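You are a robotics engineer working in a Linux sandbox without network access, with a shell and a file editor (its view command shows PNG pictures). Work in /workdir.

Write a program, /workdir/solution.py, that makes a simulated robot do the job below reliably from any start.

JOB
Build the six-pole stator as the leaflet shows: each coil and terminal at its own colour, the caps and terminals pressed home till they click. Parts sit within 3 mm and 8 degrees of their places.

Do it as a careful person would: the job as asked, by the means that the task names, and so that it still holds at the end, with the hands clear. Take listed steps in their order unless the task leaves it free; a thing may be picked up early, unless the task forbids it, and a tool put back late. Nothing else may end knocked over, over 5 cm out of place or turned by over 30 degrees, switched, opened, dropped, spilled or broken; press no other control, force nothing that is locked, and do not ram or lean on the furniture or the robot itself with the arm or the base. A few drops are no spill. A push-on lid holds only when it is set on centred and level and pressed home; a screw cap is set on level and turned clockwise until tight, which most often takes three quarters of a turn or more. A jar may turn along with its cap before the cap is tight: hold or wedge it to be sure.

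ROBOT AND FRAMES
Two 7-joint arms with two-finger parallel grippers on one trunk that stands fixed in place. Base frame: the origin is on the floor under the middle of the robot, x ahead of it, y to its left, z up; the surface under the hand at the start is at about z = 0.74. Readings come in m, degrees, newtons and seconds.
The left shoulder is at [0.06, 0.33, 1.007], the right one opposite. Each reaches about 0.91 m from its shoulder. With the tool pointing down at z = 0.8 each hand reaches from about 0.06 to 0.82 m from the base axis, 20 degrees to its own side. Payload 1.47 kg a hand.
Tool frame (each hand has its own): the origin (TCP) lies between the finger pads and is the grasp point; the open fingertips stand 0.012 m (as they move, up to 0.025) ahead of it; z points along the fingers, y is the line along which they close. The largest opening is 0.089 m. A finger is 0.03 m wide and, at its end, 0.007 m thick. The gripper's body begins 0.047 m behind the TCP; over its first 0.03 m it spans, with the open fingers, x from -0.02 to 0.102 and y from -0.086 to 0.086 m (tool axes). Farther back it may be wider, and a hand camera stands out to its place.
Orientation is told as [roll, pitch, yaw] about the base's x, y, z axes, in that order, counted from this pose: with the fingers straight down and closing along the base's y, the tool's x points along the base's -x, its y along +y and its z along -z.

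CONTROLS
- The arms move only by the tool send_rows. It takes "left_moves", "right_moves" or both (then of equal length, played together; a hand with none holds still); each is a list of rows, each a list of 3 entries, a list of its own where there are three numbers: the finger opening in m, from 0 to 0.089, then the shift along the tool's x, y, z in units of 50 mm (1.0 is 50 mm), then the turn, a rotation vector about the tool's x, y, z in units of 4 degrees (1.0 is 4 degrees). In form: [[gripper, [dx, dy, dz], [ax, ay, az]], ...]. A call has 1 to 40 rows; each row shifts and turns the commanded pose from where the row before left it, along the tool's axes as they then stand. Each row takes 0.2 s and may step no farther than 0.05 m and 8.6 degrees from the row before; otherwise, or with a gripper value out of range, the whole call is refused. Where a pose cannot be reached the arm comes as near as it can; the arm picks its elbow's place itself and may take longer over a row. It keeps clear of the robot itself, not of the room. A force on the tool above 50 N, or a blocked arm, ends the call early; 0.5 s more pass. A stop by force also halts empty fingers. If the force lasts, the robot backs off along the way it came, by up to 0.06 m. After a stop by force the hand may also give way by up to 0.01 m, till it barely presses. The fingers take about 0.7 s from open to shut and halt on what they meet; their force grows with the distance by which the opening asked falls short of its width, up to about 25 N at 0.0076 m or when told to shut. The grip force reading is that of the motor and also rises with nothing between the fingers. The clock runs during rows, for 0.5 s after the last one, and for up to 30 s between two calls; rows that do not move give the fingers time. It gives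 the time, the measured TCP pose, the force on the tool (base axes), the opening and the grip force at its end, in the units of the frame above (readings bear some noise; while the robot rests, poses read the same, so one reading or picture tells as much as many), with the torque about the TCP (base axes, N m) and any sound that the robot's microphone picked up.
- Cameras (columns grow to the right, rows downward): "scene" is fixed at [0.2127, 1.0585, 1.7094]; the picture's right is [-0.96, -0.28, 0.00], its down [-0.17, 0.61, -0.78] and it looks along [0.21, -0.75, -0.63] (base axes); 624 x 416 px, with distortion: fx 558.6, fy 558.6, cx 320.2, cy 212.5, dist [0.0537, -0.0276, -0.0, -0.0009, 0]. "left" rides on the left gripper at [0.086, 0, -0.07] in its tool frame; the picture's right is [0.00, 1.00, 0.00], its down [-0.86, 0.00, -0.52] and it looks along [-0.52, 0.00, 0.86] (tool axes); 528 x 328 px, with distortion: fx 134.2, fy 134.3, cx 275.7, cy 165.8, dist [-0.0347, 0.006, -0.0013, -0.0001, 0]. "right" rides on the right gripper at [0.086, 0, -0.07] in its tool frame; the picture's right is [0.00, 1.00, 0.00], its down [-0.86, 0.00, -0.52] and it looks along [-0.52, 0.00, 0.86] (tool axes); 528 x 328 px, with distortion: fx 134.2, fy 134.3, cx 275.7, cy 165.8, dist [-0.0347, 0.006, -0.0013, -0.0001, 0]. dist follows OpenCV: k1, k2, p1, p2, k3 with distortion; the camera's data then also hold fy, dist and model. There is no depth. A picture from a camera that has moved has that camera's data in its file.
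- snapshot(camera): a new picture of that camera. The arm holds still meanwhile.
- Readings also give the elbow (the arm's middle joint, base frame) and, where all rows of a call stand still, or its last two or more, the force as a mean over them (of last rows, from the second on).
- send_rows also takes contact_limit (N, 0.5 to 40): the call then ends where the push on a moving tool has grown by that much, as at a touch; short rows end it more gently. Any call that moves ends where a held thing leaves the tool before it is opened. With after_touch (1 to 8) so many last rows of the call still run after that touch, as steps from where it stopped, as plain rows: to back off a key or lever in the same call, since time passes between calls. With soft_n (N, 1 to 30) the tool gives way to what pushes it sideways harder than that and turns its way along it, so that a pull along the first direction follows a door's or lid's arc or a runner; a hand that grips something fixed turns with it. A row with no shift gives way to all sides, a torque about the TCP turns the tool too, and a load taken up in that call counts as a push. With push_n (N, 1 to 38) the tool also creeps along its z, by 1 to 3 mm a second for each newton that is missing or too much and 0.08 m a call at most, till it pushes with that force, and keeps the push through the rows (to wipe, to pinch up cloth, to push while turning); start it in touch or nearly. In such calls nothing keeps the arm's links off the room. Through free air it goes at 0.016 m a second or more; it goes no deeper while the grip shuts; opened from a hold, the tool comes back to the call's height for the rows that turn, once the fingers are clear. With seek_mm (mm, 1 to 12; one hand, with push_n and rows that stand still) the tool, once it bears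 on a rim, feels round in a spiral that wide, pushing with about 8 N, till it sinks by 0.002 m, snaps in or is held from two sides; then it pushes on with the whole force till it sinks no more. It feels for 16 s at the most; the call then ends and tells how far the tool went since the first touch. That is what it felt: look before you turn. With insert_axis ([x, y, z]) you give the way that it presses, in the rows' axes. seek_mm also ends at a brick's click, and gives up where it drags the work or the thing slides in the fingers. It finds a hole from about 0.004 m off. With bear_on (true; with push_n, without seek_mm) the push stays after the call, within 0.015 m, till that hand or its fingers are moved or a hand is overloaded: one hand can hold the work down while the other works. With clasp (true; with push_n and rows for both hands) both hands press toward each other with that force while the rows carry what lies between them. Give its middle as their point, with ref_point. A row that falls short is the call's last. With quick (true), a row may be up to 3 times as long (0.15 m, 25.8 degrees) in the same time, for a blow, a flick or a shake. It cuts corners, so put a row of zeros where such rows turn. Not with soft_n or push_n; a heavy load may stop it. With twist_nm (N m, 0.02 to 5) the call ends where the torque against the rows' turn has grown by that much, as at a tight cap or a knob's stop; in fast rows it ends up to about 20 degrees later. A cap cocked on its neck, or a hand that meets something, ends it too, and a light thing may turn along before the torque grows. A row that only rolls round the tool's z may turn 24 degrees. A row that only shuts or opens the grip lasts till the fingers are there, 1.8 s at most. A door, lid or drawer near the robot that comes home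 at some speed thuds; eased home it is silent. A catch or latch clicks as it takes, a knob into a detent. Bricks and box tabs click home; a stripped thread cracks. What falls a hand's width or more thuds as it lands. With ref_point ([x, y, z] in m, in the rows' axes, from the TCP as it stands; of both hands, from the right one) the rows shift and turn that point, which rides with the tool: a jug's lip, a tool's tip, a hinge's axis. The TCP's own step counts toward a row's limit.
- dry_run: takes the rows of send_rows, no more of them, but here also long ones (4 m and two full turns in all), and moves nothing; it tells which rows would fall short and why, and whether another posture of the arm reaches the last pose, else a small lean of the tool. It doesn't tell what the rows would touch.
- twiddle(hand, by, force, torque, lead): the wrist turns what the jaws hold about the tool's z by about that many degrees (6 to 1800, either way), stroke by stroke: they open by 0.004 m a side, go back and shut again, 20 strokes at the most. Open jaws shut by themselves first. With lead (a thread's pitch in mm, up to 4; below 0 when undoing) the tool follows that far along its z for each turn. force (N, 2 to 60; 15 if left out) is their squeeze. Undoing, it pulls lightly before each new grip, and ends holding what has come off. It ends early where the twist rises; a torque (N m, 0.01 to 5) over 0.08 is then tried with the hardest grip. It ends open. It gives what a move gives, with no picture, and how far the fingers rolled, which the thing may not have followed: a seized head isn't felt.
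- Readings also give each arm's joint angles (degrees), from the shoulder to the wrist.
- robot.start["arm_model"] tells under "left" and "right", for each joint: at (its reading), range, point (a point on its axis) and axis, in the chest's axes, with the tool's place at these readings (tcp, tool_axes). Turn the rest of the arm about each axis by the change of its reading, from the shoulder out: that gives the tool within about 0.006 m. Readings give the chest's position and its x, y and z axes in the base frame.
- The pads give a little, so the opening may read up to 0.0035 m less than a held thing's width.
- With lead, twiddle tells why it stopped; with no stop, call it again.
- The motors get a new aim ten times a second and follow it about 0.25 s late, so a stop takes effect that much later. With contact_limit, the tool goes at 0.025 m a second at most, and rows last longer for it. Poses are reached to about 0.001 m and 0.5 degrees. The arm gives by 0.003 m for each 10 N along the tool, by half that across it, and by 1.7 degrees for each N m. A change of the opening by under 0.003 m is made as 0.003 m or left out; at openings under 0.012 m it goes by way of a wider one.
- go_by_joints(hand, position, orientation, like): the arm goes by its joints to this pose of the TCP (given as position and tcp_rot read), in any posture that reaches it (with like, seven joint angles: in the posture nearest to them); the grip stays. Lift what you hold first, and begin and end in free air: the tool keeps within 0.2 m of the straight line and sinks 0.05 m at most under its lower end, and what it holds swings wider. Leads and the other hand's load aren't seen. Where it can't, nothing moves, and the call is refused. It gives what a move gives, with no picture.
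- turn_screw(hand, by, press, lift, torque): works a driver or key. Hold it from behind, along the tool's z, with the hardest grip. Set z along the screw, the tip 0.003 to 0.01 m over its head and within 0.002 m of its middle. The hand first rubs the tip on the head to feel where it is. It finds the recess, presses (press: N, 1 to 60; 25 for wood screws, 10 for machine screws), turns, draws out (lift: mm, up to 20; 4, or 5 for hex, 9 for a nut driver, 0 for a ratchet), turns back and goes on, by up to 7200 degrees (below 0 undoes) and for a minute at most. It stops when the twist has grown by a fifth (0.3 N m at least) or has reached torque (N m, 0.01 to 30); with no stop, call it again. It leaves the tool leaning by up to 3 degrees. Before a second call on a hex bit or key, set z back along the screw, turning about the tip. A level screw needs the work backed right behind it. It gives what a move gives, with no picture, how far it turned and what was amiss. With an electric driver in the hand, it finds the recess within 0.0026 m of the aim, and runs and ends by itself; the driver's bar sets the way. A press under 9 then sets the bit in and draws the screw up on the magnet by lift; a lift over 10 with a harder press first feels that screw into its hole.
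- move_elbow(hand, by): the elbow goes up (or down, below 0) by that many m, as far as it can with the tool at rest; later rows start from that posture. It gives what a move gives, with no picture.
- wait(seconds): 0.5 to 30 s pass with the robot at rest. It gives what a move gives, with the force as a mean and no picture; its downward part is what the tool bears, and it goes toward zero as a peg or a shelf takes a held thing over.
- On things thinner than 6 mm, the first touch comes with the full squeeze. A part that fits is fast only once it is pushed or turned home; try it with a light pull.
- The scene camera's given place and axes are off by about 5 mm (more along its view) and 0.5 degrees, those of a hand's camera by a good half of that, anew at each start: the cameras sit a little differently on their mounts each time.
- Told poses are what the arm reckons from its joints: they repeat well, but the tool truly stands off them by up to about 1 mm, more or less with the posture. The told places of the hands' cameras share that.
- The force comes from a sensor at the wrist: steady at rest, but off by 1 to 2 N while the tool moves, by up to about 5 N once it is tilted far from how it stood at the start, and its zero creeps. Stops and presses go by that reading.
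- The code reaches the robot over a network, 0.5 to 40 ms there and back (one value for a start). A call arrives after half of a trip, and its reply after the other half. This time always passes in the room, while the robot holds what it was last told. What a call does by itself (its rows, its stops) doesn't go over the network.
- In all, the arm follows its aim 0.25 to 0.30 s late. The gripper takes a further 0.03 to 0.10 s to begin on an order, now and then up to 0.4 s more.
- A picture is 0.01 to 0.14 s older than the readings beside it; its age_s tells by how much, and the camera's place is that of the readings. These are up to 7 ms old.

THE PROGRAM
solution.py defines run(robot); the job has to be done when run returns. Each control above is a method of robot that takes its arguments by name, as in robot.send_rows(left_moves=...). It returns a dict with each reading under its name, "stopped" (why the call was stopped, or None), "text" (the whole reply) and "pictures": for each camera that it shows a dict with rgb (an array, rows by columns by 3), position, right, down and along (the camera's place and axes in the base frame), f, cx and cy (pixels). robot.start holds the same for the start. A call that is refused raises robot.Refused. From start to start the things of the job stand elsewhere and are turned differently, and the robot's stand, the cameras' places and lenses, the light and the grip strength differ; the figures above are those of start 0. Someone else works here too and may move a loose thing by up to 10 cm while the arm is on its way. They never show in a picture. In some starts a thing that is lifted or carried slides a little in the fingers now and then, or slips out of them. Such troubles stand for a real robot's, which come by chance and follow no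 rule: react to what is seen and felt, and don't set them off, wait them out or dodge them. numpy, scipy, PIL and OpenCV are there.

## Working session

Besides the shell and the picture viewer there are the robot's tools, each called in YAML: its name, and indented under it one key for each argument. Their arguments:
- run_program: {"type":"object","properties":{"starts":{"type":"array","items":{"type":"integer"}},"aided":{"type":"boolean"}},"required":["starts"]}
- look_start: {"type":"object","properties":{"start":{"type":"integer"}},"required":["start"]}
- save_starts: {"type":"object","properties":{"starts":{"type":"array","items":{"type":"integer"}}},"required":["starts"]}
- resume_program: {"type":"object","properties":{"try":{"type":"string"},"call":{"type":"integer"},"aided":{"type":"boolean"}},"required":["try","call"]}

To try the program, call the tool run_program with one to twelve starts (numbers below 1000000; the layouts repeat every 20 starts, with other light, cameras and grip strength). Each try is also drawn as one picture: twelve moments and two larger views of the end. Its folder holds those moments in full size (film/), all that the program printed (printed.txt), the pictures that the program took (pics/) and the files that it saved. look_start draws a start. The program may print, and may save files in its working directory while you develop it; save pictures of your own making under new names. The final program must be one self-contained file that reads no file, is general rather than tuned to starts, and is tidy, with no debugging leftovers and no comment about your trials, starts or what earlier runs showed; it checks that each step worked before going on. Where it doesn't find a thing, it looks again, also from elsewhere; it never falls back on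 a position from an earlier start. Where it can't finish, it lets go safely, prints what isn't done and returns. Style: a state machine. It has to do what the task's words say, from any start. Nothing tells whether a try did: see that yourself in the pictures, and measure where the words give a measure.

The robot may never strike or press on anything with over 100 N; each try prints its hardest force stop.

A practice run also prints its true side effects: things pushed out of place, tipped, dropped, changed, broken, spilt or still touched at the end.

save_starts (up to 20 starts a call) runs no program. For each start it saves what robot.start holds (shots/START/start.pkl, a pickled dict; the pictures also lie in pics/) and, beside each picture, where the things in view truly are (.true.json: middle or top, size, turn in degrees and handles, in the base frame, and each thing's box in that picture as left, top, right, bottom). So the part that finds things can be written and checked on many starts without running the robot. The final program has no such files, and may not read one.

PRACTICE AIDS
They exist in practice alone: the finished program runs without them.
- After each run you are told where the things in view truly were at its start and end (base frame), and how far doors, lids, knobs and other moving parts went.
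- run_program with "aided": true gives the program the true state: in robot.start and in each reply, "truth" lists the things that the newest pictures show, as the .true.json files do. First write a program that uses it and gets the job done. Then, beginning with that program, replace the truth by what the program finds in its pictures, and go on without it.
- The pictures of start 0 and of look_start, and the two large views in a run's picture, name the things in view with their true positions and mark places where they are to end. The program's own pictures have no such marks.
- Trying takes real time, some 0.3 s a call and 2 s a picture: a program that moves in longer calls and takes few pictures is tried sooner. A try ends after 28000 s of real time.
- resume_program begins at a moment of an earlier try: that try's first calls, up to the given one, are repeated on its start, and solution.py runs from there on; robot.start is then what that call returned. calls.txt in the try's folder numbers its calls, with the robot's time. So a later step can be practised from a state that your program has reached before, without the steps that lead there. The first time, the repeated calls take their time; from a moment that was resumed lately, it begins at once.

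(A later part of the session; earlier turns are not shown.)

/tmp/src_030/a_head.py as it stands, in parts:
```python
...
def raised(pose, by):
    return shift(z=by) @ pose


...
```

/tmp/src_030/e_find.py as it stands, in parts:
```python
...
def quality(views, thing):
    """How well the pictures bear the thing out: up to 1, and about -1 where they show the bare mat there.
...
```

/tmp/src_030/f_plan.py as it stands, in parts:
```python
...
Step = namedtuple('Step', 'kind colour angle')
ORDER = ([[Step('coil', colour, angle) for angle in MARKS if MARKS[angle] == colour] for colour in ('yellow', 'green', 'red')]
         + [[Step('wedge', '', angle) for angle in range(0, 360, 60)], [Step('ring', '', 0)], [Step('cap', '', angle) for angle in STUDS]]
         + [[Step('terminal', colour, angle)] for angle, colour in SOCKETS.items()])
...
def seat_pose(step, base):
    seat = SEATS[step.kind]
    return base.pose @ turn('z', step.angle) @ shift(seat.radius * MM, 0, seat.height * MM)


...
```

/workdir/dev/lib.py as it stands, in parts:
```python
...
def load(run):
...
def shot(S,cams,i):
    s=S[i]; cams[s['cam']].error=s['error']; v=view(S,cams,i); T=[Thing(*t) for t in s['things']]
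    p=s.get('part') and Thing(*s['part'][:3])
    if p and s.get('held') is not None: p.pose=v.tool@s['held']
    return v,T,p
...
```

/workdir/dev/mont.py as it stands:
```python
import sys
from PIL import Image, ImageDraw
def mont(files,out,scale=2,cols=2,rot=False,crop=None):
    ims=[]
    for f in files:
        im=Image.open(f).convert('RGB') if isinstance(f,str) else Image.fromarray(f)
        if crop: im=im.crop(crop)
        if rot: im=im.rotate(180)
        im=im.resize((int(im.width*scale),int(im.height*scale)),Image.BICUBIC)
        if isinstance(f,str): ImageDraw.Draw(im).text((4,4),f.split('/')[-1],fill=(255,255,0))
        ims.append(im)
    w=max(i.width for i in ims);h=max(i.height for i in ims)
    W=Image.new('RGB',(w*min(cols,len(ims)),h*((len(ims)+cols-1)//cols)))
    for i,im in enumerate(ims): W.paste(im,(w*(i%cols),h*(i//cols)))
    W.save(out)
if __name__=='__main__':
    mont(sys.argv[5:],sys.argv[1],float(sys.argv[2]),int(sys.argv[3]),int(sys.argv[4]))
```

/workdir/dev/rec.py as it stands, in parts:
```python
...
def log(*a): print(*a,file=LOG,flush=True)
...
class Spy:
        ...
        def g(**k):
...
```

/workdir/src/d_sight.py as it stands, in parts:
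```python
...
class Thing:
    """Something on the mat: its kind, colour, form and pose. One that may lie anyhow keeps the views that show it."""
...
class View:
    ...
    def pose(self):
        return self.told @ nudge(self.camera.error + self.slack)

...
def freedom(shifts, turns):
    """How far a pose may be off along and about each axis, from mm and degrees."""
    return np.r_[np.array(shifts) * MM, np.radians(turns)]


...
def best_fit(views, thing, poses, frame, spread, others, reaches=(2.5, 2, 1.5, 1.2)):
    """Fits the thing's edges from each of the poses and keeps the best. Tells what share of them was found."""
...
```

View /tmp/a.png

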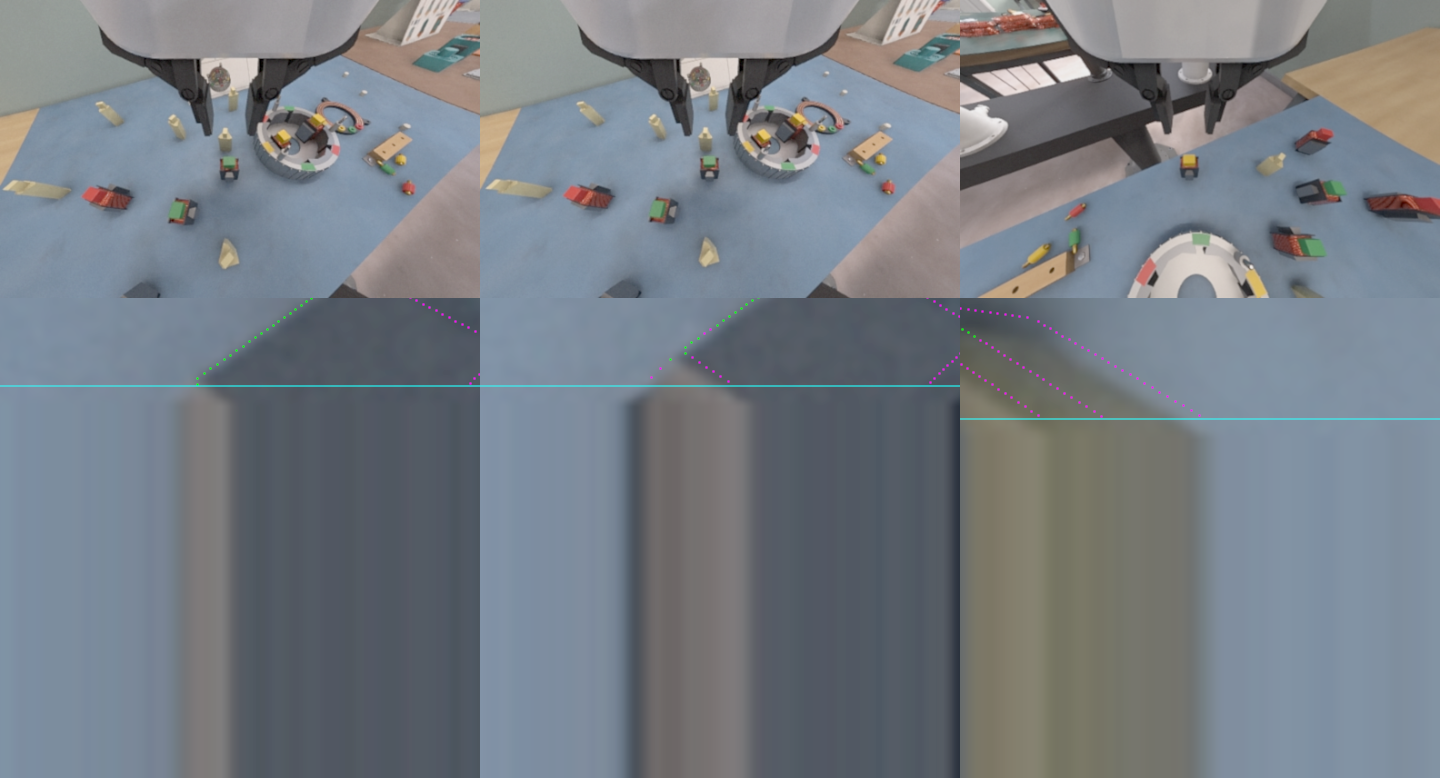

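```bash
cd /workdir; cat > /tmp/t63.py <<'EOF'
import re,glob,collections,numpy as np
np.set_printoptions(precision=2,suppress=True,linewidth=200)
D=collections.defaultdict(list)
for f in sorted(glob.glob('/workdir/runs/0[23]*_start*/log.txt')):
    run=f.split('/')[-2]
    if run[:3] not in('020','022','030','031','032'): continue
    kind=None
    for l in open(f):
        l=re.sub(r'np\.float\d+\(([^)]*)\)',r'\1',l)
        m=re.match(r"STATE \w+ \('([a-z ]+)'",l)
        if m: kind=m[1]
        m=re.match(r'  seen ([a-z ]+?) +[-\d].* tilt +(\S+) (\S+) \((\S+), (\S+)\)',l)
        if m:
            k=m[1].split()[-1]+('' if float(m[2])<1 else ' tilted' if abs(float(m[2])-90)>0.05 else ' lying'); D['seen share '+k].append(float(m[3])); D['seen qual '+k].append(float(m[4]))
        m=re.match(r'  check (?:\S+ )?\((\S+), (\S+)\) \[([^]]*)\]',l)
        if m: D['check qual '+kind.split()[-1]].append(float(m[1])); D['check z '+kind.split()[-1]].append(float(m[3].split()[2]))
        m=re.match(r"  inspect Step\(kind='(\w+)'.*\) \((\S+), ",l)
        if m: D['inspect '+m[1]].append(float(m[2]))
        m=re.match(r'  tight (\S+)',l)
        if m: D['tight'].append(float(m[1]))
        m=re.match(r'  base .* tilt +\S+ (\S+)$',l)
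        if m and run[:3]=='032': D['base '+kind.split()[-1]].append(float(m[1]))
for k in sorted(D):
    v=np.sort(D[k]); print(f'{k:28s} n={len(v):4d}',v[:12],'med',round(float(np.median(v)),2),v[-3:])
EOF
python3 /tmp/t63.py
```

```text
base cap                     n=  20 [1.23 1.25 1.26 1.26 1.27 1.31 1.34 1.35 1.37 1.38 1.38 1.4 ] med 1.38 [1.58 1.58 1.59]
base coil                    n=  63 [1.27 1.31 1.34 1.35 1.36 1.39 1.42 1.43 1.44 1.48 1.49 1.49] med 1.57 [1.71 1.71 1.72]
base ring                    n=   6 [1.3  1.38 1.48 1.51 1.64 1.69] med 1.5 [1.51 1.64 1.69]
base terminal                n=  18 [0.65 0.84 0.95 0.97 1.07 1.07 1.08 1.11 1.17 1.19 1.24 1.25] med 1.18 [1.47 1.51 1.6 ]
base wedge                   n=  40 [1.23 1.24 1.26 1.32 1.32 1.35 1.36 1.37 1.37 1.37 1.38 1.38] med 1.46 [1.57 1.57 1.63]
check qual cap               n= 131 [0.38 0.48 0.53 0.54 0.55 0.55 0.57 0.57 0.58 0.59 0.6  0.6 ] med 0.76 [0.85 0.86 0.87]
check qual coil              n= 269 [0.26 0.26 0.26 0.26 0.27 0.27 0.27 0.27 0.27 0.27 0.27 0.27] med 0.33 [0.51 0.51 0.52]
check qual ring              n=  42 [0.51 0.52 0.52 0.52 0.54 0.54 0.55 0.55 0.56 0.56 0.56 0.56] med 0.59 [0.62 0.63 0.64]
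check qual terminal          n= 127 [0.14 0.19 0.19 0.21 0.22 0.22 0.24 0.25 0.25 0.27 0.27 0.28] med 0.45 [0.65 0.67 0.73]
check qual wedge             n= 256 [0.58 0.59 0.6  0.6  0.62 0.63 0.64 0.65 0.66 0.68 0.68 0.68] med 0.87 [0.94 0.94 0.94]
check z cap                  n= 131 [0.5 0.7 0.7 0.7 0.8 0.8 0.9 0.9 0.9 0.9 1.  1. ] med 1.5 [2.7 2.7 2.8]
check z coil                 n= 269 [-2.  -2.  -1.2 -1.2 -1.2 -1.1 -1.  -1.  -1.  -1.  -1.  -0.9] med 0.5 [3.  3.1 3.3]
check z ring                 n=  42 [-0.5 -0.5 -0.4 -0.4 -0.4 -0.3 -0.3 -0.2 -0.2 -0.2 -0.2 -0.1] med 0.1 [0.4 0.5 0.5]
check z terminal             n= 127 [-0.8 -0.6 -0.6 -0.6 -0.5 -0.4 -0.2 -0.1 -0.1 -0.  -0.  -0. ] med 0.9 [3.4 3.6 4.6]
check z wedge                n= 256 [-2.3 -1.7 -1.7 -1.4 -1.3 -1.3 -1.3 -1.2 -1.  -0.9 -0.8 -0.7] med 1.5 [6.6 6.6 7.2]
inspect cap                  n= 133 [-0.96 -0.95 -0.7   0.27  0.27  0.32  0.39  0.41  0.41  0.41  0.47  0.48] med 0.69 [0.83 0.84 0.84]
inspect terminal             n= 127 [-0.94  0.2   0.22  0.22  0.22  0.23  0.24  0.24  0.24  0.25  0.25  0.25] med 0.34 [0.41 0.42 0.42]
seen qual cap                n= 161 [-0.36 -0.34 -0.32 -0.31 -0.29 -0.28 -0.27 -0.27  0.57  0.61  0.61  0.62] med 0.89 [0.97 0.97 0.97]
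seen qual cap lying          n=   5 [0.95 0.95 0.96 0.96 0.96] med 0.96 [0.96 0.96 0.96]
seen qual coil               n= 310 [0.3  0.31 0.33 0.33 0.33 0.34 0.35 0.35 0.36 0.36 0.36 0.36] med 0.52 [0.71 0.72 0.75]
seen qual coil lying         n=   1 [0.73] med 0.73 [0.73]
seen qual coil tilted        n=  17 [0.37 0.39 0.4  0.54 0.56 0.58 0.58 0.59 0.59 0.6  0.67 0.73] med 0.59 [0.77 0.77 0.79]
seen qual ring               n=  55 [-0.15 -0.14 -0.11 -0.04  0.66  0.69  0.7   0.72  0.74  0.75  0.75  0.77] med 0.79 [0.84 0.84 0.84]
seen qual terminal           n=  12 [0.18 0.2  0.21 0.22 0.3  0.32 0.4  0.67 0.71 0.75 0.76 0.77] med 0.36 [0.75 0.76 0.77]
seen qual terminal lying     n= 226 [-0.33 -0.32  0.08  0.48  0.51  0.53  0.62  0.63  0.64  0.66  0.66  0.66] med 0.78 [0.87 0.87 0.89]
seen qual terminal tilted    n=  10 [0.34 0.38 0.39 0.42 0.43 0.48 0.52 0.64 0.67 0.67] med 0.45 [0.64 0.67 0.67]
seen qual wedge              n= 293 [0.78 0.79 0.79 0.79 0.79 0.8  0.81 0.81 0.82 0.82 0.82 0.83] med 0.91 [0.97 0.97 0.98]
seen qual wedge tilted       n=   8 [0.88 0.91 0.93 0.94 0.94 0.94 0.97 0.98] med 0.94 [0.94 0.97 0.98]
seen share cap               n= 161 [0.3  0.33 0.35 0.37 0.41 0.42 0.42 0.44 0.55 0.58 0.58 0.61] med 0.77 [0.89 0.89 0.91]
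seen share cap lying         n=   5 [0.64 0.65 0.68 0.69 0.8 ] med 0.68 [0.68 0.69 0.8 ]
seen share coil              n= 310 [0.32 0.41 0.44 0.49 0.49 0.5  0.56 0.56 0.56 0.58 0.58 0.58] med 0.75 [0.86 0.87 0.87]
seen share coil lying        n=   1 [0.73] med 0.73 [0.73]
seen share coil tilted       n=  17 [0.49 0.5  0.58 0.62 0.64 0.67 0.67 0.67 0.68 0.68 0.69 0.7 ] med 0.68 [0.76 0.8  0.81]
seen share ring              n=  55 [0.41 0.43 0.43 0.45 0.57 0.68 0.68 0.69 0.7  0.75 0.76 0.77] med 0.91 [0.96 0.96 0.96]
seen share terminal          n=  12 [0.56 0.6  0.62 0.63 0.65 0.67 0.69 0.69 0.72 0.77 0.78 0.78] med 0.68 [0.77 0.78 0.78]
seen share terminal lying    n= 226 [0.27 0.31 0.34 0.36 0.42 0.43 0.48 0.52 0.53 0.54 0.54 0.56] med 0.69 [0.85 0.88 0.89]
seen share terminal tilted   n=  10 [0.3  0.37 0.39 0.41 0.44 0.61 0.62 0.62 0.66 0.71] med 0.53 [0.62 0.66 0.71]
seen share wedge             n= 293 [0.39 0.43 0.46 0.46 0.46 0.46 0.47 0.47 0.47 0.47 0.47 0.48] med 0.66 [0.89 0.89 0.9 ]
seen share wedge tilted      n=   8 [0.8  0.8  0.82 0.84 0.85 0.85 0.86 0.9 ] med 0.84 [0.85 0.86 0.9 ]
tight                        n=  48 [0.74 0.8  0.81 0.81 0.84 0.86 0.86 0.86 0.87 0.88 0.88 0.89] med 0.93 [0.96 0.97 0.97]
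```

```bash
cd /workdir; cat > /tmp/t64.py <<'EOF'
exec(open('/workdir/dev/lib.py').read())
import collections,re
R=collections.defaultdict(list)
for run in sorted(os.listdir('/workdir/runs')):
    if not run.startswith(('032','021')) or run=='032_start211': continue
    S,cams=load(run)
    for i,s in enumerate(S):
        if s['tag']!='search' or S[i-1]['tag']=='search' or i+4>len(S): continue
        vs=[shot(S,cams,j)[0] for j in range(i,i+4)]; T=shot(S,cams,i)[1]; H=[t for t in T if t.kind=='housing'][0]
        if np.linalg.norm(vs[0].tool[:2,3]-H.pose[:2,3])>0.12: continue
        tr=[t for j in range(i,i+4) for t in S[j]['truth'] or []]
        ring=Thing('ring','',seat_pose(Step('ring','',0),H))
        for steps in ORDER:
            open_=False
            for step in steps:
                sp=seat_pose(step,H if step.kind!='terminal' else ring); g=Thing(step.kind,step.colour,sp)
                if any(t.kind==step.kind and np.linalg.norm(t.centre-g.centre)<0.006 for t in T): continue
                open_=True
                d=min([np.linalg.norm(np.array(t['centre'])-g.centre) for t in tr if step.kind in t['name'] and step.colour in t['name']],default=1)
                sh=best_fit(vs,g,[sp,raised(sp,0.002)],sp,freedom([0.7,0.7,2],[1,1,2]),T); q=quality(vs,g)[0]
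                R[step.kind].append((round(d*1e3),round(sh,2),round(q,2),run[-3:],i))
            if open_: break
for k,r in R.items():
    print(k); r=[(a,float(b),float(c),d,e) for a,b,c,d,e in r]
    print('  near',sorted(x for x in r if x[0]<30)); print('  far ',sorted((x for x in r if x[0]>=30),key=lambda x:-x[1]-x[2])[:7])
EOF
time python3 /tmp/t64.py
```

```text
coil
  near [(1, 0.45, 0.37, '209', 29), (1, 0.48, 0.37, '209', 23), (1, 0.7, 0.48, '212', 83), (2, 0.42, 0.49, '209', 75), (2, 0.55, 0.36, '212', 23), (2, 0.6, 0.37, '212', 29), (2, 0.64, 0.36, '212', 35), (2, 0.67, 0.36, '212', 41), (2, 0.69, 0.48, '212', 77), (11, 0.35, -0.03, '165', 99), (11, 0.35, -0.01, '165', 91), (11, 0.38, -0.06, '165', 85), (12, 0.33, 0.01, '165', 111), (20, 0.32, -0.11, '165', 117), (23, 0.27, -0.51, '161', 39), (24, 0.3, -0.48, '161', 33), (24, 0.3, -0.44, '161', 27)]
  far  [(41, 0.32, -0.19, '210', 38), (97, 0.17, -0.25, '160', 70), (97, 0.09, -0.22, '209', 75), (35, 0.22, -0.44, '165', 45), (34, 0.19, -0.42, '161', 54), (34, 0.17, -0.43, '161', 63), (71, 0.1, -0.38, '161', 54)]
cap
  near [(1, 0.69, 0.77, '213', 102), (1, 0.78, 0.83, '212', 153), (1, 0.86, 0.84, '208', 102), (2, 0.84, 0.77, '208', 110)]
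  far  [(89, 0.27, -0.72, '164', 212), (125, 0.21, -0.66, '160', 156), (118, 0.29, -0.81, '162', 146), (224, 0.21, -0.75, '162', 146), (133, 0.24, -0.79, '164', 188), (89, 0.27, -0.84, '164', 200), (139, 0.19, -0.77, '164', 188)]
wedge
  near [(1, 0.52, 0.79, '209', 96), (1, 0.55, 0.88, '209', 109), (1, 0.78, 0.84, '213', 79), (1, 0.78, 0.88, '212', 130), (1, 0.8, 0.84, '213', 63), (2, 0.75, 0.82, '212', 99), (2, 0.81, 0.83, '213', 71), (2, 0.84, 0.84, '212', 117)]
  far  [(34, 0.11, 0.95, '161', 93), (90, 0.39, -0.5, '212', 99), (90, 0.36, -0.54, '162', 83), (51, 0.38, -0.56, '212', 117), (50, 0.41, -0.61, '162', 116), (53, 0.38, -0.61, '162', 83), (53, 0.38, -0.61, '213', 63)]
ring
  near [(1, 0.72, 0.52, '209', 132), (1, 0.96, 0.54, '208', 83)]
  far  [(90, 0.21, -0.58, '161', 135), (131, 0.26, -0.66, '162', 131)]
terminal
  near []
  far  [(1000, 0.8, 0.41, '208', 131), (1000, 0.82, 0.25, '208', 118), (1000, 0.63, 0.43, '209', 168), (1000, 0.6, 0.44, '213', 163), (1000, 0.58, 0.43, '213', 183), (1000, 0.55, 0.45, '213', 173), (1000, 0.47, 0.44, '209', 178)]
real	0m28.054s
user	0m50.567s
sys	0m1.377s
```

```bash
cd /workdir; cat mk.sh; wc -l src/*; cat src/a_head.py src/b_arm.py
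```

```text
#!/bin/bash
# mk.sh final | mk.sh [dev files...]
cd /workdir
if [ "$1" = final ]; then cat src/[a-g]_*.py src/z_run.py | grep -vE '^\s*log\(' > solution.py; else cat src/[a-g]_*.py "$@" dev/rec.py > solution.py; fi
python3 -c "import ast;ast.parse(open('solution.py').read())"
  102 src/a_head.py
  165 src/b_arm.py
  218 src/c_shapes.py
  249 src/d_sight.py
  207 src/e_find.py
  324 src/f_plan.py
  525 src/g_build.py
    4 src/z_run.py
 1794 total
"""Builds the six-pole stator: coils, wedges, ring, caps and terminals, in the leaflet's order."""
import contextlib
import functools
import heapq
import itertools
from collections import Counter, namedtuple

import cv2
import numpy as np
from scipy import ndimage, spatial
from scipy.spatial.transform import Rotation

MM = 1e-3
UP = np.array([0.0, 0.0, 1.0])


# ------------------------------------------------------------------ poses (4 x 4 matrices)

def shift(x=0.0, y=0.0, z=0.0):
    pose = np.eye(4)
    pose[:3, 3] = x, y, z
    return pose


def spin(vector):
    """The turn by a rotation vector in radians."""
    pose = np.eye(4)
    pose[:3, :3] = cv2.Rodrigues(np.asarray(vector, float))[0]
    return pose


def turn(axis, degrees):
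    return spin(np.eye(3)['xyz'.index(axis)] * np.radians(degrees))


def rotvec(pose):
    return Rotation.from_matrix(pose[:3, :3]).as_rotvec()


def inverse(pose):
    back = np.eye(4)
    back[:3, :3] = pose[:3, :3].T
    back[:3, 3] = -pose[:3, :3].T @ pose[:3, 3]
    return back


def apply(pose, points):
    return np.asarray(points) @ pose[:3, :3].T + pose[:3, 3]


def raised(pose, by):
    return shift(z=by) @ pose


def at_height(pose, z):
    return raised(pose, z - pose[2, 3])


def heading(vector):
    return np.degrees(np.arctan2(vector[1], vector[0]))


def wrapped(degrees):
    return (degrees + 180) % 360 - 180


def apart(a, b):
    """Distance in m and angle in degrees between two poses."""
    return np.linalg.norm(a[:3, 3] - b[:3, 3]), np.degrees(np.linalg.norm(rotvec(inverse(a) @ b)))


def between(a, b, share):
    pose = a @ spin(rotvec(inverse(a) @ b) * share)
    pose[:3, 3] = a[:3, 3] + (b[:3, 3] - a[:3, 3]) * share
    return pose


def steps_to(start, goal, stride, angle):
    """Poses on the straight way to the goal, at most so many m and degrees apart."""
    distance, degrees = apart(start, goal)
    count = int(np.ceil(max(distance / stride, degrees / angle) - 1e-6))
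    return [between(start, goal, (i + 1) / count) for i in range(count)]


def unrolled(pose, like):
    """The pose, turned about its own z to come as near as it can to the other one."""
    local = like[:3, :3].T @ pose[:3, :3]
    return pose @ turn('z', heading((local[0, 0] + local[1, 1], local[0, 1] - local[1, 0])))


DOWN = turn('y', 180)


def tool_pose(position, angles):
    pose = shift(*position)
    pose[:3, :3] = Rotation.from_euler('xyz', angles, degrees=True).as_matrix()
    return pose @ DOWN


def tool_angles(pose):
    return Rotation.from_matrix((pose @ DOWN)[:3, :3]).as_euler('xyz', degrees=True)


# ------------------------------------------------------------------ the arms

OPEN = 0.089
TABLE = 0.74
FINGER_REACH = ([0.0, 0.012, 0.02, 0.03, 0.04, 0.06, 0.089], [0.0248, 0.0255, 0.0257, 0.0254, 0.0246, 0.0216, 0.0126])


def tip_ahead(opening):
    """How far the fingertips stand ahead of the TCP at this opening."""
    return float(np.interp(opening, *FINGER_REACH))


def wrist_of(tool):
    return tool[:3, 3] - 0.247 * tool[:3, 2]


class Chain:
    """The joints of one arm: tells which poses are in reach, and in which posture."""

    def __init__(self, start, side):
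        model = start['arm_model'][side]
        chest = shift(*start['chest position'])
        chest[:3, :3] = np.array(start['chest axes']).T
        self.zero = np.radians(model['at'])
        self.axes = np.array(model['axis']) @ chest[:3, :3].T
        self.axes /= np.linalg.norm(self.axes, axis=1)[:, None]
        self.points = apply(chest, model['point'])
        self.limits = np.radians(model['range']) + np.radians([6, -6])
        self.limits[3] = np.radians([28, model['range'][3][1] - 3])
        self.tool = tool_pose(start[side + '_position'], start[side + '_tcp_rot'])
        self.shoulder = self.points[0]
        self.outward = np.sign(self.shoulder[1])
        self.sense = np.sign(self.axes[0, 2])

    def forward(self, joints):
        """The tool's pose, and each joint's axis and a point on it."""
        pose, axes, points = np.eye(4), [], []
        for axis, point, angle in zip(self.axes, self.points, joints - self.zero):
            axes.append(pose[:3, :3] @ axis)
            points.append(pose[:3, :3] @ point + pose[:3, 3])
            step = spin(axis * angle)
            step[:3, 3] = point - step[:3, :3] @ point
            pose = pose @ step
        return pose @ self.tool, np.array(axes), np.array(points)

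    def solve(self, goal, swivels=(0, 30, -30, 60, -60)):
        """Joint angles with the elbow high that reach the pose well within the limits, or None."""
        wrist = wrist_of(goal) - self.shoulder
        if np.linalg.norm(wrist) > 0.72:
            return None
        for swivel in swivels:
            joints = np.radians([self.sense * heading(wrist) - swivel, 15, swivel, 110, 0, 50, 0])
            joints[6] = rotvec(inverse(self.forward(joints)[0]) @ goal)[2] * self.sense
            joints = self.follow(joints, goal, np.array([1, 1, 0.05, 1, 1, 1, 1]))
            if joints is None:
                return None
            joints[6] = np.radians(wrapped(np.degrees(joints[6])))
            if self.allows(joints):
                return joints
        return None

    def follow(self, joints, goal, weight=np.ones(7)):
        """The joint angles near the given ones that put the tool at the pose, or None."""
        for _ in range(30):
            pose, axes, points = self.forward(joints)
            error = np.r_[goal[:3, 3] - pose[:3, 3], 0.3 * pose[:3, :3] @ rotvec(inverse(pose) @ goal)]
            if np.linalg.norm(error) < 2e-4:
                return joints
            jacobian = np.c_[np.cross(axes, pose[:3, 3] - points), 0.3 * axes].T * weight
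            step = weight * (jacobian.T @ np.linalg.solve(jacobian @ jacobian.T + 2e-4 * np.eye(6), error))
            joints = joints + step / max(1, np.abs(step).max() / 0.5)
        return None

    def allows(self, joints):
        return bool(np.all((joints > self.limits[:, 0]) & (joints < self.limits[:, 1])))


class Arm:
    """One arm with its gripper. `aim` is the commanded pose, `pose` the measured one; `sounds` counts what is heard."""

    def __init__(self, robot, side, sounds):
        self.robot, self.side, self.sounds = robot, side, sounds
        self.chain = Chain(robot.start, side)
        self.opening = OPEN
        self.note(robot.start)
        self.aim = self.pose

    def note(self, reply):
        def reading(name):
            return reply[f'{self.side}_{name}']
        self.pose = tool_pose(reading('position'), reading('tcp_rot'))
        self.width, self.force = reading('width'), np.array(reading('contact_force'))
        self.joints = np.radians(reading('joint angles'))
        self.stopped = reply['stopped']
        heard = ' '.join(line for line in reply['text'].splitlines() if line.startswith('heard'))
        self.sounds.update(click=heard.count('snap') + heard.count('click'), pop=heard.count('pop'))

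    def send(self, rows, **options):
        self.note(self.robot.send_rows(**{self.side + '_moves': rows}, **options))

    def rows_to(self, goal, stride, angle):
        poses = [self.aim] + steps_to(self.aim, goal, stride, angle)
        steps = [inverse(a) @ b for a, b in zip(poses, poses[1:])]
        self.aim = goal
        return [[self.opening, (s[:3, 3] / 0.05).tolist(), (np.degrees(rotvec(s)) / 4).tolist()] for s in steps]

    def still(self, count):
        return [[self.opening, [0, 0, 0], [0, 0, 0]]] * count

    def move(self, *goals, stride=0.035, angle=7.5, rest=1, **options):
        """Goes through the poses in straight lines. Tells whether nothing stopped the arm."""
        rows = [row for goal in goals for row in self.rows_to(goal, stride, angle)] + self.still(rest)
        for first in range(0, len(rows), 40):
            self.send(rows[first:first + 40], **options)
            if self.stopped:
                self.aim = self.pose
                return False
        return True

    def feel(self, goal, limit, stride=0.002):
        """Goes straight to the pose, but stops at a touch. Tells whether it got there."""
        start = self.aim
        if self.move(goal, stride=stride, rest=0, contact_limit=limit):
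            return True
        way = goal[:3, 3] - start[:3, 3]
        self.aim = between(start, goal, np.clip((self.pose[:3, 3] - start[:3, 3]) @ way / (way @ way), 0, 1))
        return False

    def push(self, force):
        """Bears down with that force. The arm yields aslant under it, so it steps aside from the side load that it feels."""
        aside = shift(*np.clip(0.5 * self.force[:2], -3, 3) * MM) @ self.aim
        if force <= 38:
            return self.move(aside, rest=4, push_n=force)
        return self.move(raised(aside, 0.3 * MM * max(self.force[2] - force, -10)), rest=2)

    def trim(self):
        """In free air: makes up for a commanded pose that has drifted from the one reckoned here."""
        distance, degrees = apart(self.aim, self.pose)
        if distance > 0.6 * MM or degrees > 0.4:
            goal, self.aim = self.aim, self.pose
            self.move(goal)

    def grip(self, opening):
        self.opening = float(min(opening, OPEN))
        self.send(self.still(3))

    def short(self):
        """Whether the arm has fallen short of its aim."""
        distance, degrees = apart(self.aim, self.pose)
        return distance > 6 * MM or degrees > 3

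    def wound_up(self):
        """Whether the arm has wound itself into an awkward posture."""
        joints = self.chain.solve(self.aim)
        return joints is not None and np.abs(self.joints - joints).max() > np.radians(45)

    def jump(self, goal):
        """Goes to the pose by the joints, in the elbow-up posture, if there is a way."""
        joints = self.chain.solve(goal)
        like = {} if joints is None else {'like': np.degrees(joints).tolist()}
        with contextlib.suppress(self.robot.Refused):
            self.note(self.robot.go_by_joints(hand=self.side, position=goal[:3, 3].tolist(),
                                              orientation=tool_angles(goal).tolist(), **like))
        self.aim = self.pose
```

```bash
cd /workdir; cat src/g_build.py | head -420
```

```text
# ------------------------------------------------------------------ the job

ON_TABLE = freedom([5, 5, 0.001], [0.001, 0.001, 20])
ASKEW = freedom([5, 5, 2.5], [4, 4, 20])
IN_FINGERS = freedom([2, 1.5, 3], [2, 3, 3])
AS_SEEN_NOW = freedom([1.5, 1.5, 0.3], [0.01, 0.01, 0.3])
ALL_THINGS = [(kind, '') for kind in FIXTURES] + [(step.kind, step.colour) for steps in ORDER for step in steps]

# Where a hand looks from, beside the housing on its own side: ahead, outward, height, and its turn.
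LOOKOUTS = ((0.1, 0.15, 0.97, 0), (0.12, 0.4, 0.97, 30), (-0.1, 0.42, 0.97, 50), (-0.02, 0.28, 0.95, 180),
            (0.0, 0.02, 0.9, 180), (0.0, 0.02, 0.9, 90), (-0.02, 0.0, 0.9, 0), (0.0, 0.0, 0.9, -90))

# Offsets in mm along and across the pads from where the pictures put a seat, in the order in which they are tried.
PECKS = sorted(itertools.product(np.arange(-3.7, 3, 1.1), np.arange(-1.6, 1.7, 0.8)),
               key=lambda offset: np.hypot(offset[0] + 0.35, 1.7 * offset[1]))[:19]
# The pads centre what they hold, so an offset that a picture shows between them is partly the camera's own error.
# A terminal's socket is measured from just as near, and there the error cancels.
PADS, CAMERA_SHARE = np.array([0, 0, 0.02]), np.array([0.3, 0.85, 0])
PRESS_FORCES = (12, 18, 24, 31, 38, 43, 47)
MOST_TRIES = 20


def looking_down(x, y, z, yaw):
    return tool_pose([x, y, z], [0, 0, yaw])


class Builder:
    """The state machine. Each state is a method that returns the next one."""

    def __init__(self, robot):
        self.robot, self.sounds = robot, Counter()
        self.arms = [Arm(robot, side, self.sounds) for side in ('left', 'right')]
        self.cameras = {arm: Camera(robot.start['pictures'][arm.side], arm.pose) for arm in self.arms}
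        self.arm = None
        self.mat, self.things, self.lost = np.array(BENCH), [], []
        self.seated, self.unclicked, self.loosened = {}, set(), []
        self.move, self.origin, self.held = None, None, None
        self.tries, self.setbacks, self.doubtful = Counter(), [], False

    def run(self):
        state = self.survey
        while state:
            try:
                state = state()
            except (self.robot.Refused, ValueError, LookupError):
                state = self.report if state == self.finish else self.recover if self.may_try('recover') else self.finish

    # -------------------------------------------------------------- helpers

    @property
    def planner(self):
        return Planner(self.arms, self.things, self.mat, self.arm, self.setbacks)

    def one(self, kind):
        return next((thing for thing in self.things if thing.kind == kind), None)

    def others(self, *things):
        return [thing for thing in self.things if thing not in things]

    def loose_parts(self):
        return [thing for thing in self.others(*(move.part for move in self.seated.values())) if thing.kind not in FIXTURES]

    def missing(self):
        return list((Counter(ALL_THINGS) - Counter((thing.kind, thing.colour) for thing in self.things)).elements())

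    def open_steps(self):
        """What is left of the leaflet's present step."""
        return next(filter(None, ([step for step in steps if step not in self.seated] for steps in ORDER)), [])

    def may_try(self, what):
        """Counts one more try at the present step. Tells whether there have been few enough."""
        self.tries[what] += 1
        return self.tries[what] <= MOST_TRIES

    def forget(self, thing):
        self.things = self.others(thing)
        self.lost.append(thing)

    def holding(self):
        return self.arm.width > 3 * MM

    def holding_well(self):
        """Whether the fingers stand as far apart as planned. That matters less on the way to the mat."""
        slack = 0 if self.move.step else 5 * MM
        return self.holding() and -5 * MM - slack < self.arm.width - self.move.grasp.width < 3 * MM + slack

    def look(self):
        picture = self.robot.snapshot(camera=self.arm.side)['pictures'][self.arm.side]
        return View(self.cameras[self.arm], picture, self.arm.width)

    def travel(self, goal, load=None):
        """Takes the working hand over all things to the pose. Tells whether it got there."""
        arm = self.arm
        *way, goal = self.planner.route(arm, goal, load)
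        if not arm.move(*way):
            return False
        if arm.short() or arm.wound_up():
            above, arm.aim = self.planner.within_reach(arm, at_height(way[-1], max(way[-1][2, 3], TABLE + 0.2))), arm.pose
            if not arm.move(at_height(arm.aim, max(arm.aim[2, 3], above[2, 3]))):
                return False
            arm.jump(above)
            if not arm.move(*self.planner.route(arm, goal, load)[:-1]) or arm.short():
                arm.aim = arm.pose
                return False
        if apart(arm.aim, goal)[0] > MM and not arm.feel(goal, 8, 0.005):
            return False
        arm.trim()
        return not arm.stopped

    def park(self):
        outward = self.arm.chain.outward
        self.travel(looking_down(0.32, 0.56 * outward, 1.04, 45 * outward))
        self.arm = None

    def use(self, arm):
        if self.arm not in (None, arm):
            self.park()
        self.arm = arm

    def look_from(self, x, y, z, yaw):
        self.arm.opening = OPEN
        self.travel(self.planner.within_reach(self.arm, looking_down(x, y, z, yaw)))
        return self.look()

    def add(self, views, fallen):
        """Looks for the missing things in the pictures."""
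        found = find(views, self.missing(), self.things, self.mat, fallen)
        self.things += found
        for thing in found:
            best = sorted(views, key=lambda view: -view.rewards_of(thing.shape, thing.pose[None], 5)[1].sum())[:5]
            thing.views = best if fallen or self.play_of(thing) is ASKEW else []
            share = refine(best, thing, self.others(thing), self.play_of(thing))
            log('    added', fmt(thing), round(share, 2))
            if fallen and share < (0.42 if thing.kind == 'cap' else 0.2):
                self.things.remove(thing)

    def play_of(self, thing):
        """How far a resting thing may be from its reckoned pose."""
        if is_upright(thing.pose) and is_square(thing.pose):
            return ON_TABLE
        propped = distance_to(thing, self.others(thing)) < 0
        return ON_TABLE if thing.kind in ROUND and is_square(thing.pose) and not propped else ASKEW

    def forget_moved(self, views):
        """Forgets the loose parts that the pictures no longer show in their places. Tells whether there were any."""
        gone = []
        for thing in self.loose_parts():
            near = [view for view in views if np.linalg.norm(view.pose[:3, 3] - thing.centre) < 0.33]
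            for view in near:
                view.hide_behind(self.others(thing))
            merit, area = quality(near, thing) if near else (0, 0)
            if merit < 0 and area > 30:
                gone.append(thing)
                log('   gone', fmt(thing), merit, area)
        for thing in gone:
            self.forget(thing)
        return bool(gone)

    def seat_seen(self, view, part, step):
        """The pose of the part's seat as this picture shows it, and whether its edges and colours bear that out."""
        base = self.one(SEATS[part.kind].base)
        reckoned = base.pose
        share = best_fit([view], base, [reckoned @ place for place in NEARBY], reckoned, AS_SEEN_NOW, [*self.others(part), part])
        log('  base', (base.pose - reckoned)[:3, 3] * 1e3, fmt(base), round(share + quality([view], base)[0], 2))
        seat, sure, base.pose = seat_pose(step, base), share + quality([view], base)[0] > 0.7, reckoned
        return unrolled(seat, part.pose) if part.kind in ROUND else seat, sure

    def note_slid_in(self):
        """A part that has fallen right into its seat is only left to be pressed home."""
        for step in self.open_steps():
            seat = seat_pose(step, self.one(SEATS[step.kind].base))
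            for part in self.loose_parts():
                off = apart(unrolled(seat, part.pose) if part.kind in ROUND else seat, part.pose)
                if (part.kind, part.colour) == (step.kind, step.colour) and all(np.less(off, (4.5 * MM, 7))):
                    log('  SLID', fmt(part))
                    self.seated[step], part.pose = Move(self.arm, part, None, OPEN, seat, step, 0), seat
                    self.loosened += [step] * (step.kind != 'ring')

    def place_stator(self, pose):
        """Reckons the housing at this pose, with the seated parts in their seats."""
        self.one('housing').pose = pose
        for step, move in self.seated.items():
            move.part.pose = seat_pose(step, self.one(SEATS[step.kind].base))

    # -------------------------------------------------------------- states: getting to know the bench

    def survey(self):
        """Finds the housing, measures each camera's mount on it, and then finds all the other things."""
        left, right = self.arms
        self.use(right)
        views = [View(self.cameras[arm], self.robot.start['pictures'][arm.side], arm.width) for arm in self.arms]
        for arm in (left, right):
            self.use(arm)
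            outward = arm.chain.outward
            own = [self.look_from(0.38, 0.13 * outward, 0.97, 5 * outward)]
            for x, y, yaw in ((0.46, 0, 0), (0.42, 0.3, -30), (0.42, -0.05, -40), (0.4, 0.1, 180)):
                if not (self.one('housing') and self.one('leaflet')):
                    own.append(self.look_from(x, y * outward, 1.0, yaw * outward))
                    wanted = [(kind, '') for kind in ('housing', 'leaflet') if not self.one(kind)]
                    self.things += find(views + own, wanted, self.things, find_mat(views + own))
            housing = self.one('housing')
            if housing is None:
                return self.finish
            x, y = housing.pose[:2, 3]
            own += [self.look_from(x + ahead, y + aside * outward, z, yaw * outward) for ahead, aside, z, yaw in LOOKOUTS]
            housing.pose = climb(own, housing.shape, housing.pose, ON_TABLE, every=10)
            for reaches in ((6, 5, 4, 3, 2), (3, 2, 1.5, 1.2)):
                adjust(own, [(housing, housing.pose, ON_TABLE * 2)], reaches=reaches, mounts=True)
                refine(own, housing, [], ON_TABLE)
            views += own
        views = views[2:]
        self.mat = find_mat(views)
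        self.things = [housing]
        self.add(views, False)
        return self.choose

    def search(self):
        """Looks for missing things from several sides: where they were last, and then all over the mat."""
        if not self.may_try('search'):
            return self.finish
        sought = {(thing.kind, thing.colour) for thing in self.lost + self.open_steps()}
        twist, (x, y) = 23 * (self.tries['search'] - 1), self.one('housing').pose[:2, 3]
        rounds = [[(*thing.centre[:2], 0.92, twist + yaw) for yaw in (0, 90, 180, 270)] for thing in self.lost[-2:]]
        sides = [[(x + ahead, y + aside * outward, z, twist + yaw * outward) for ahead, aside, z, yaw in LOOKOUTS[:6]] for outward in (1, -1)]
        rounds += sorted(sides, key=lambda poses: abs(poses[0][1] - (rounds or sides)[0][0][1]))
        views = []
        for poses in rounds:
            distances = {arm: np.linalg.norm(arm.chain.shoulder[:2] - poses[1][:2]) for arm in self.arms}
            if distances.get(self.arm, 1) > 0.62:
                self.use(min(distances, key=distances.get))
            views += [self.look_from(*pose) for pose in poses]
            self.forget_moved(views)
            self.add(views, True)
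            if sought.isdisjoint(self.missing()):
                break
        self.lost = []
        return self.choose

    def relocate(self):
        """Looks whether the housing has been moved, and if so, where to."""
        housing, self.doubtful = self.one('housing'), False
        self.tries['relocate'] += 1
        before, offsets = housing.pose, np.arange(-14, 15) * 8 * MM
        views = [self.look_from(*before[:2, 3], 0.97, yaw + 17 * self.tries['relocate']) for yaw in (-130, -10, 110)]
        poses, fits = [before], [(0.4, before)]
        for roll in rolls(*range(-45, 46, 10)):
            settle(views, housing, [shift(x, y) @ before @ roll for x in offsets for y in offsets], freedom([6, 6, 0], [0, 0, 4]))
            poses.append(housing.pose)
        for pose in poses:
            self.place_stator(pose)
            fits.append((best_fit(views, housing, [pose], pose, ON_TABLE, self.others(housing), (4, 3, 2, 1.5, 1.2)), housing.pose))
        best = max(fits, key=lambda fit: fit[0])[1]
        log('  relocated', [round(s, 2) for s, p in fits], (best - before)[:2, 3] * 1e3)
        self.place_stator(before if all(np.less(apart(before, best), (2.5 * MM, 1.5))) else best)
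        return self.choose

    # -------------------------------------------------------------- states: fetching a part

    def choose(self):
        """Plans the next move for the leaflet's next step."""
        if self.doubtful:
            return self.relocate
        self.note_slid_in()
        steps = self.open_steps()
        if self.sounds['pop'] or not (steps or self.loosened):
            return self.inspect
        if self.loosened:
            move, self.sounds['click'] = self.seated[self.loosened[0]], 0
            self.move = move._replace(goal=move.part.pose)
            return self.press
        self.move = self.planner.plan(self.loose_parts(), steps)
        if self.move is None:
            for part in self.loose_parts():
                if (part.kind, part.colour) == (steps[0].kind, steps[0].colour):
                    log('  NONE', fmt(part))
                    self.forget(part)
            return self.search
        if not self.may_try('move'):
            return self.finish
        self.use(self.move.arm)
        log('  plan', fmt(self.move.part), self.move.arm.side, self.move.step, 'cost', round(self.move.cost, 1), 'pick', tool_angles(self.move.part.pose @ self.move.grasp.tool), 'goal', self.move.goal[:3, 3] * 1e3, tool_angles(self.move.goal @ self.move.grasp.tool))
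        return self.approach

    def approach(self):
        """Goes to the part, and checks on the way that it and its neighbours still are where they were."""
        arm, part, planned = self.arm, self.move.part, self.move.part.pose
        tool = planned @ self.move.grasp.tool
        arm.opening = self.move.opening
        if not self.travel(raised(backed(tool, 0.04), 0.055)):
            self.setbacks.append((arm, tool, 6))
            return self.choose
        views = [self.look()]
        if self.forget_moved(views):
            return self.search
        arm.feel(backed(tool, 0.04), 6, 0.005)
        views.append(self.look())
        share = refine(views + part.views, part, self.others(part), self.play_of(part))
        part.views = part.views and (views + part.views)[:9]
        log('  seen', fmt(part), share, quality(views, part), np.array(apart(planned, part.pose)) * (1e3, 1))
        if share < 0.3 or quality(views, part)[0] < 0.2:
            self.forget(part)
            return self.search
        if part.kind in ROUND:
            part.pose = unrolled(part.pose, planned)
        return self.grasp if all(np.less(apart(planned, part.pose), (4 * MM, 7))) else self.choose

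    def grasp(self):
        """Comes down on the part, shuts the fingers and measures how the part sits in them."""
        arm, part, grasp = self.arm, self.move.part, self.move.grasp
        tool = part.pose @ grasp.tool
        spare = max(0, TABLE + 5 * MM - apply(tool, hand_shape(round(grasp.width / MM)).corners)[:, 2].min())
        if arm.feel(raised(backed(tool, 0.025), spare), 6, 0.005):
            arm.trim()
            if arm.feel(raised(tool, spare), 5, 0.004):
                arm.feel(tool, 2.5, 0.001)
                arm.grip(0)
        if arm.opening > 0 or not self.holding_well():
            return self.let_be
        view, self.origin = self.look(), part.pose
        poses = [at_height(view.tool @ shift(y=y * MM) @ inverse(grasp.tool), part.pose[2, 3]) for y in (0, -1.5, 1.5)]
        best_fit([view], part, poses, shift(*part.centre), freedom([1.5, 1.5, 0.2], [0.5, 0.5, 2]), self.others(part))
        self.held, self.things = inverse(view.tool) @ part.pose, self.others(part)
        log('  held', quality([view], part), off_nominal(self))
        if part.kind != 'terminal':
            self.held = shift(*(PADS - apply(self.held @ grasp.tool, PADS)) * CAMERA_SHARE) @ self.held
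        if arm.feel(raised(arm.aim, 0.02), 25, 0.005):
            return self.carry
        if self.holding():
            return self.let_be
        self.setbacks.append((arm, tool, 2))
        return self.dropped

    def let_be(self):
        """The part can't be taken in this way, or isn't where it seemed to be."""
        arm, move = self.arm, self.move
        self.setbacks.append((arm, move.part.pose @ move.grasp.tool, 5))
        arm.grip(max(move.opening, arm.width + 4 * MM))
        arm.move(backed(arm.aim, 0.04), stride=0.01)
        self.held = None
        self.forget(move.part)
        return self.search

    def carry(self):
        """Takes the part to just above its goal."""
        arm, move = self.arm, self.move
        tool = move.goal @ inverse(self.held)
        hover = raised(tool, SEATS[move.part.kind].hover * MM if move.step else 0.015)
        self.travel(hover, apply(self.held, move.part.shape.corners))
        if not self.holding():
            return self.dropped
        if all(np.less(apart(arm.pose, hover), (8 * MM, 4))):
            return self.set_down if not move.step else self.align if self.holding_well() else self.put_back
        return self.set_down if move.goal is self.origin else self.put_back

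    def dropped(self):
        """The part has left the fingers."""
        self.move.part.pose, self.held = self.arm.pose @ self.held, None
        self.forget(self.move.part)
        self.arm.move(raised(self.arm.aim, 0.03), stride=0.01)
        return self.search

    def put_back(self):
        """The part can't be fitted as it is held: it goes back to where it lay, to be taken anew."""
        self.setbacks.append((self.arm, self.move.goal @ self.move.grasp.tool, 2))
        self.move, self.doubtful = self.move._replace(goal=self.origin, step=None), True
        return self.carry

    def set_down(self):
        """Lowers the part till it stands."""
        arm = self.arm
        height = (self.move.goal @ inverse(self.held))[2, 3]
        if arm.feel(at_height(arm.aim, height + 0.01), 4, 0.004):
            arm.feel(at_height(arm.aim, height - 1.5 * MM), 3, 0.0015)
        return self.release if self.holding() else self.dropped

    def release(self):
        """Opens the fingers and draws the hand back."""
        arm, move, part = self.arm, self.move, self.move.part
        arm.grip(max(arm.width + (4.5 if move.step else 10) * MM, 0.0125))
        part.pose, part.views, self.held = arm.pose @ self.held, [], None
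        if not move.step:
            part.pose = shift(*(part.centre - apply(move.goal, part.shape.centre))[:2]) @ move.goal
        self.things.append(part)
        arm.move(backed(arm.aim, 0.025), raised(backed(arm.aim, 0.04), 0.015), stride=0.01)
        return self.check if move.step else self.choose

    # -------------------------------------------------------------- states: fitting it

    def align(self):
        """Measures where the seat is. The ring, which may yield in the fingers, is measured in the same picture."""
        part, view = self.move.part, self.look()
        part.pose = view.tool @ self.held
        if part.kind == 'ring':
            pads = view.tool @ shift(z=0.02)
            poses = [pads @ shift(0, y * MM, z * MM) @ turn('z', yaw) @ inverse(pads) @ grip
                     for grip in (part.pose, view.tool @ inverse(self.move.grasp.tool))
                     for y, z, yaw in itertools.product((0, -2.7, 2.7), (-1, 3), (0, -3, 3))]
            best_fit([view], part, poses, pads, IN_FINGERS, self.things)
            share = fit_ring([view], part, pads, IN_FINGERS, self.things)
            self.held = inverse(view.tool) @ part.pose
            log('  tight', share, off_nominal(self))
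            if share < 0.5:
                return self.put_back
        seat, sure = self.seat_seen(view, part, self.move.step)
        self.move = self.move._replace(goal=seat)
        return self.insert if sure or self.tries['relocate'] else self.put_back

    def insert(self):
        """Lowers the part into its seat by feel, trying beside the seat if it is held up."""
        arm, kind, goal = self.arm, self.move.part.kind, self.move.goal
        seat, tool = SEATS[kind], goal @ inverse(self.held)
        across = unit(tool[:3, 1] * (1, 1, 0))
        ways, outward = np.c_[np.cross(UP, across), across] * MM, goal[:3, 0] * MM
        force, stride = (4 if kind == 'ring' else 7), (0.003 if kind in ('coil', 'wedge') else 0.0015)
        self.sounds['click'] = 0
        for offset in PECKS:
            wide, snug = (shift(*ways @ offset + outward * by) @ tool for by in (seat.wide, seat.snug))
            if arm.move(at_height(arm.aim, tool[2, 3] + seat.hover * MM), raised(wide, seat.hover * MM), stride=0.005):
```

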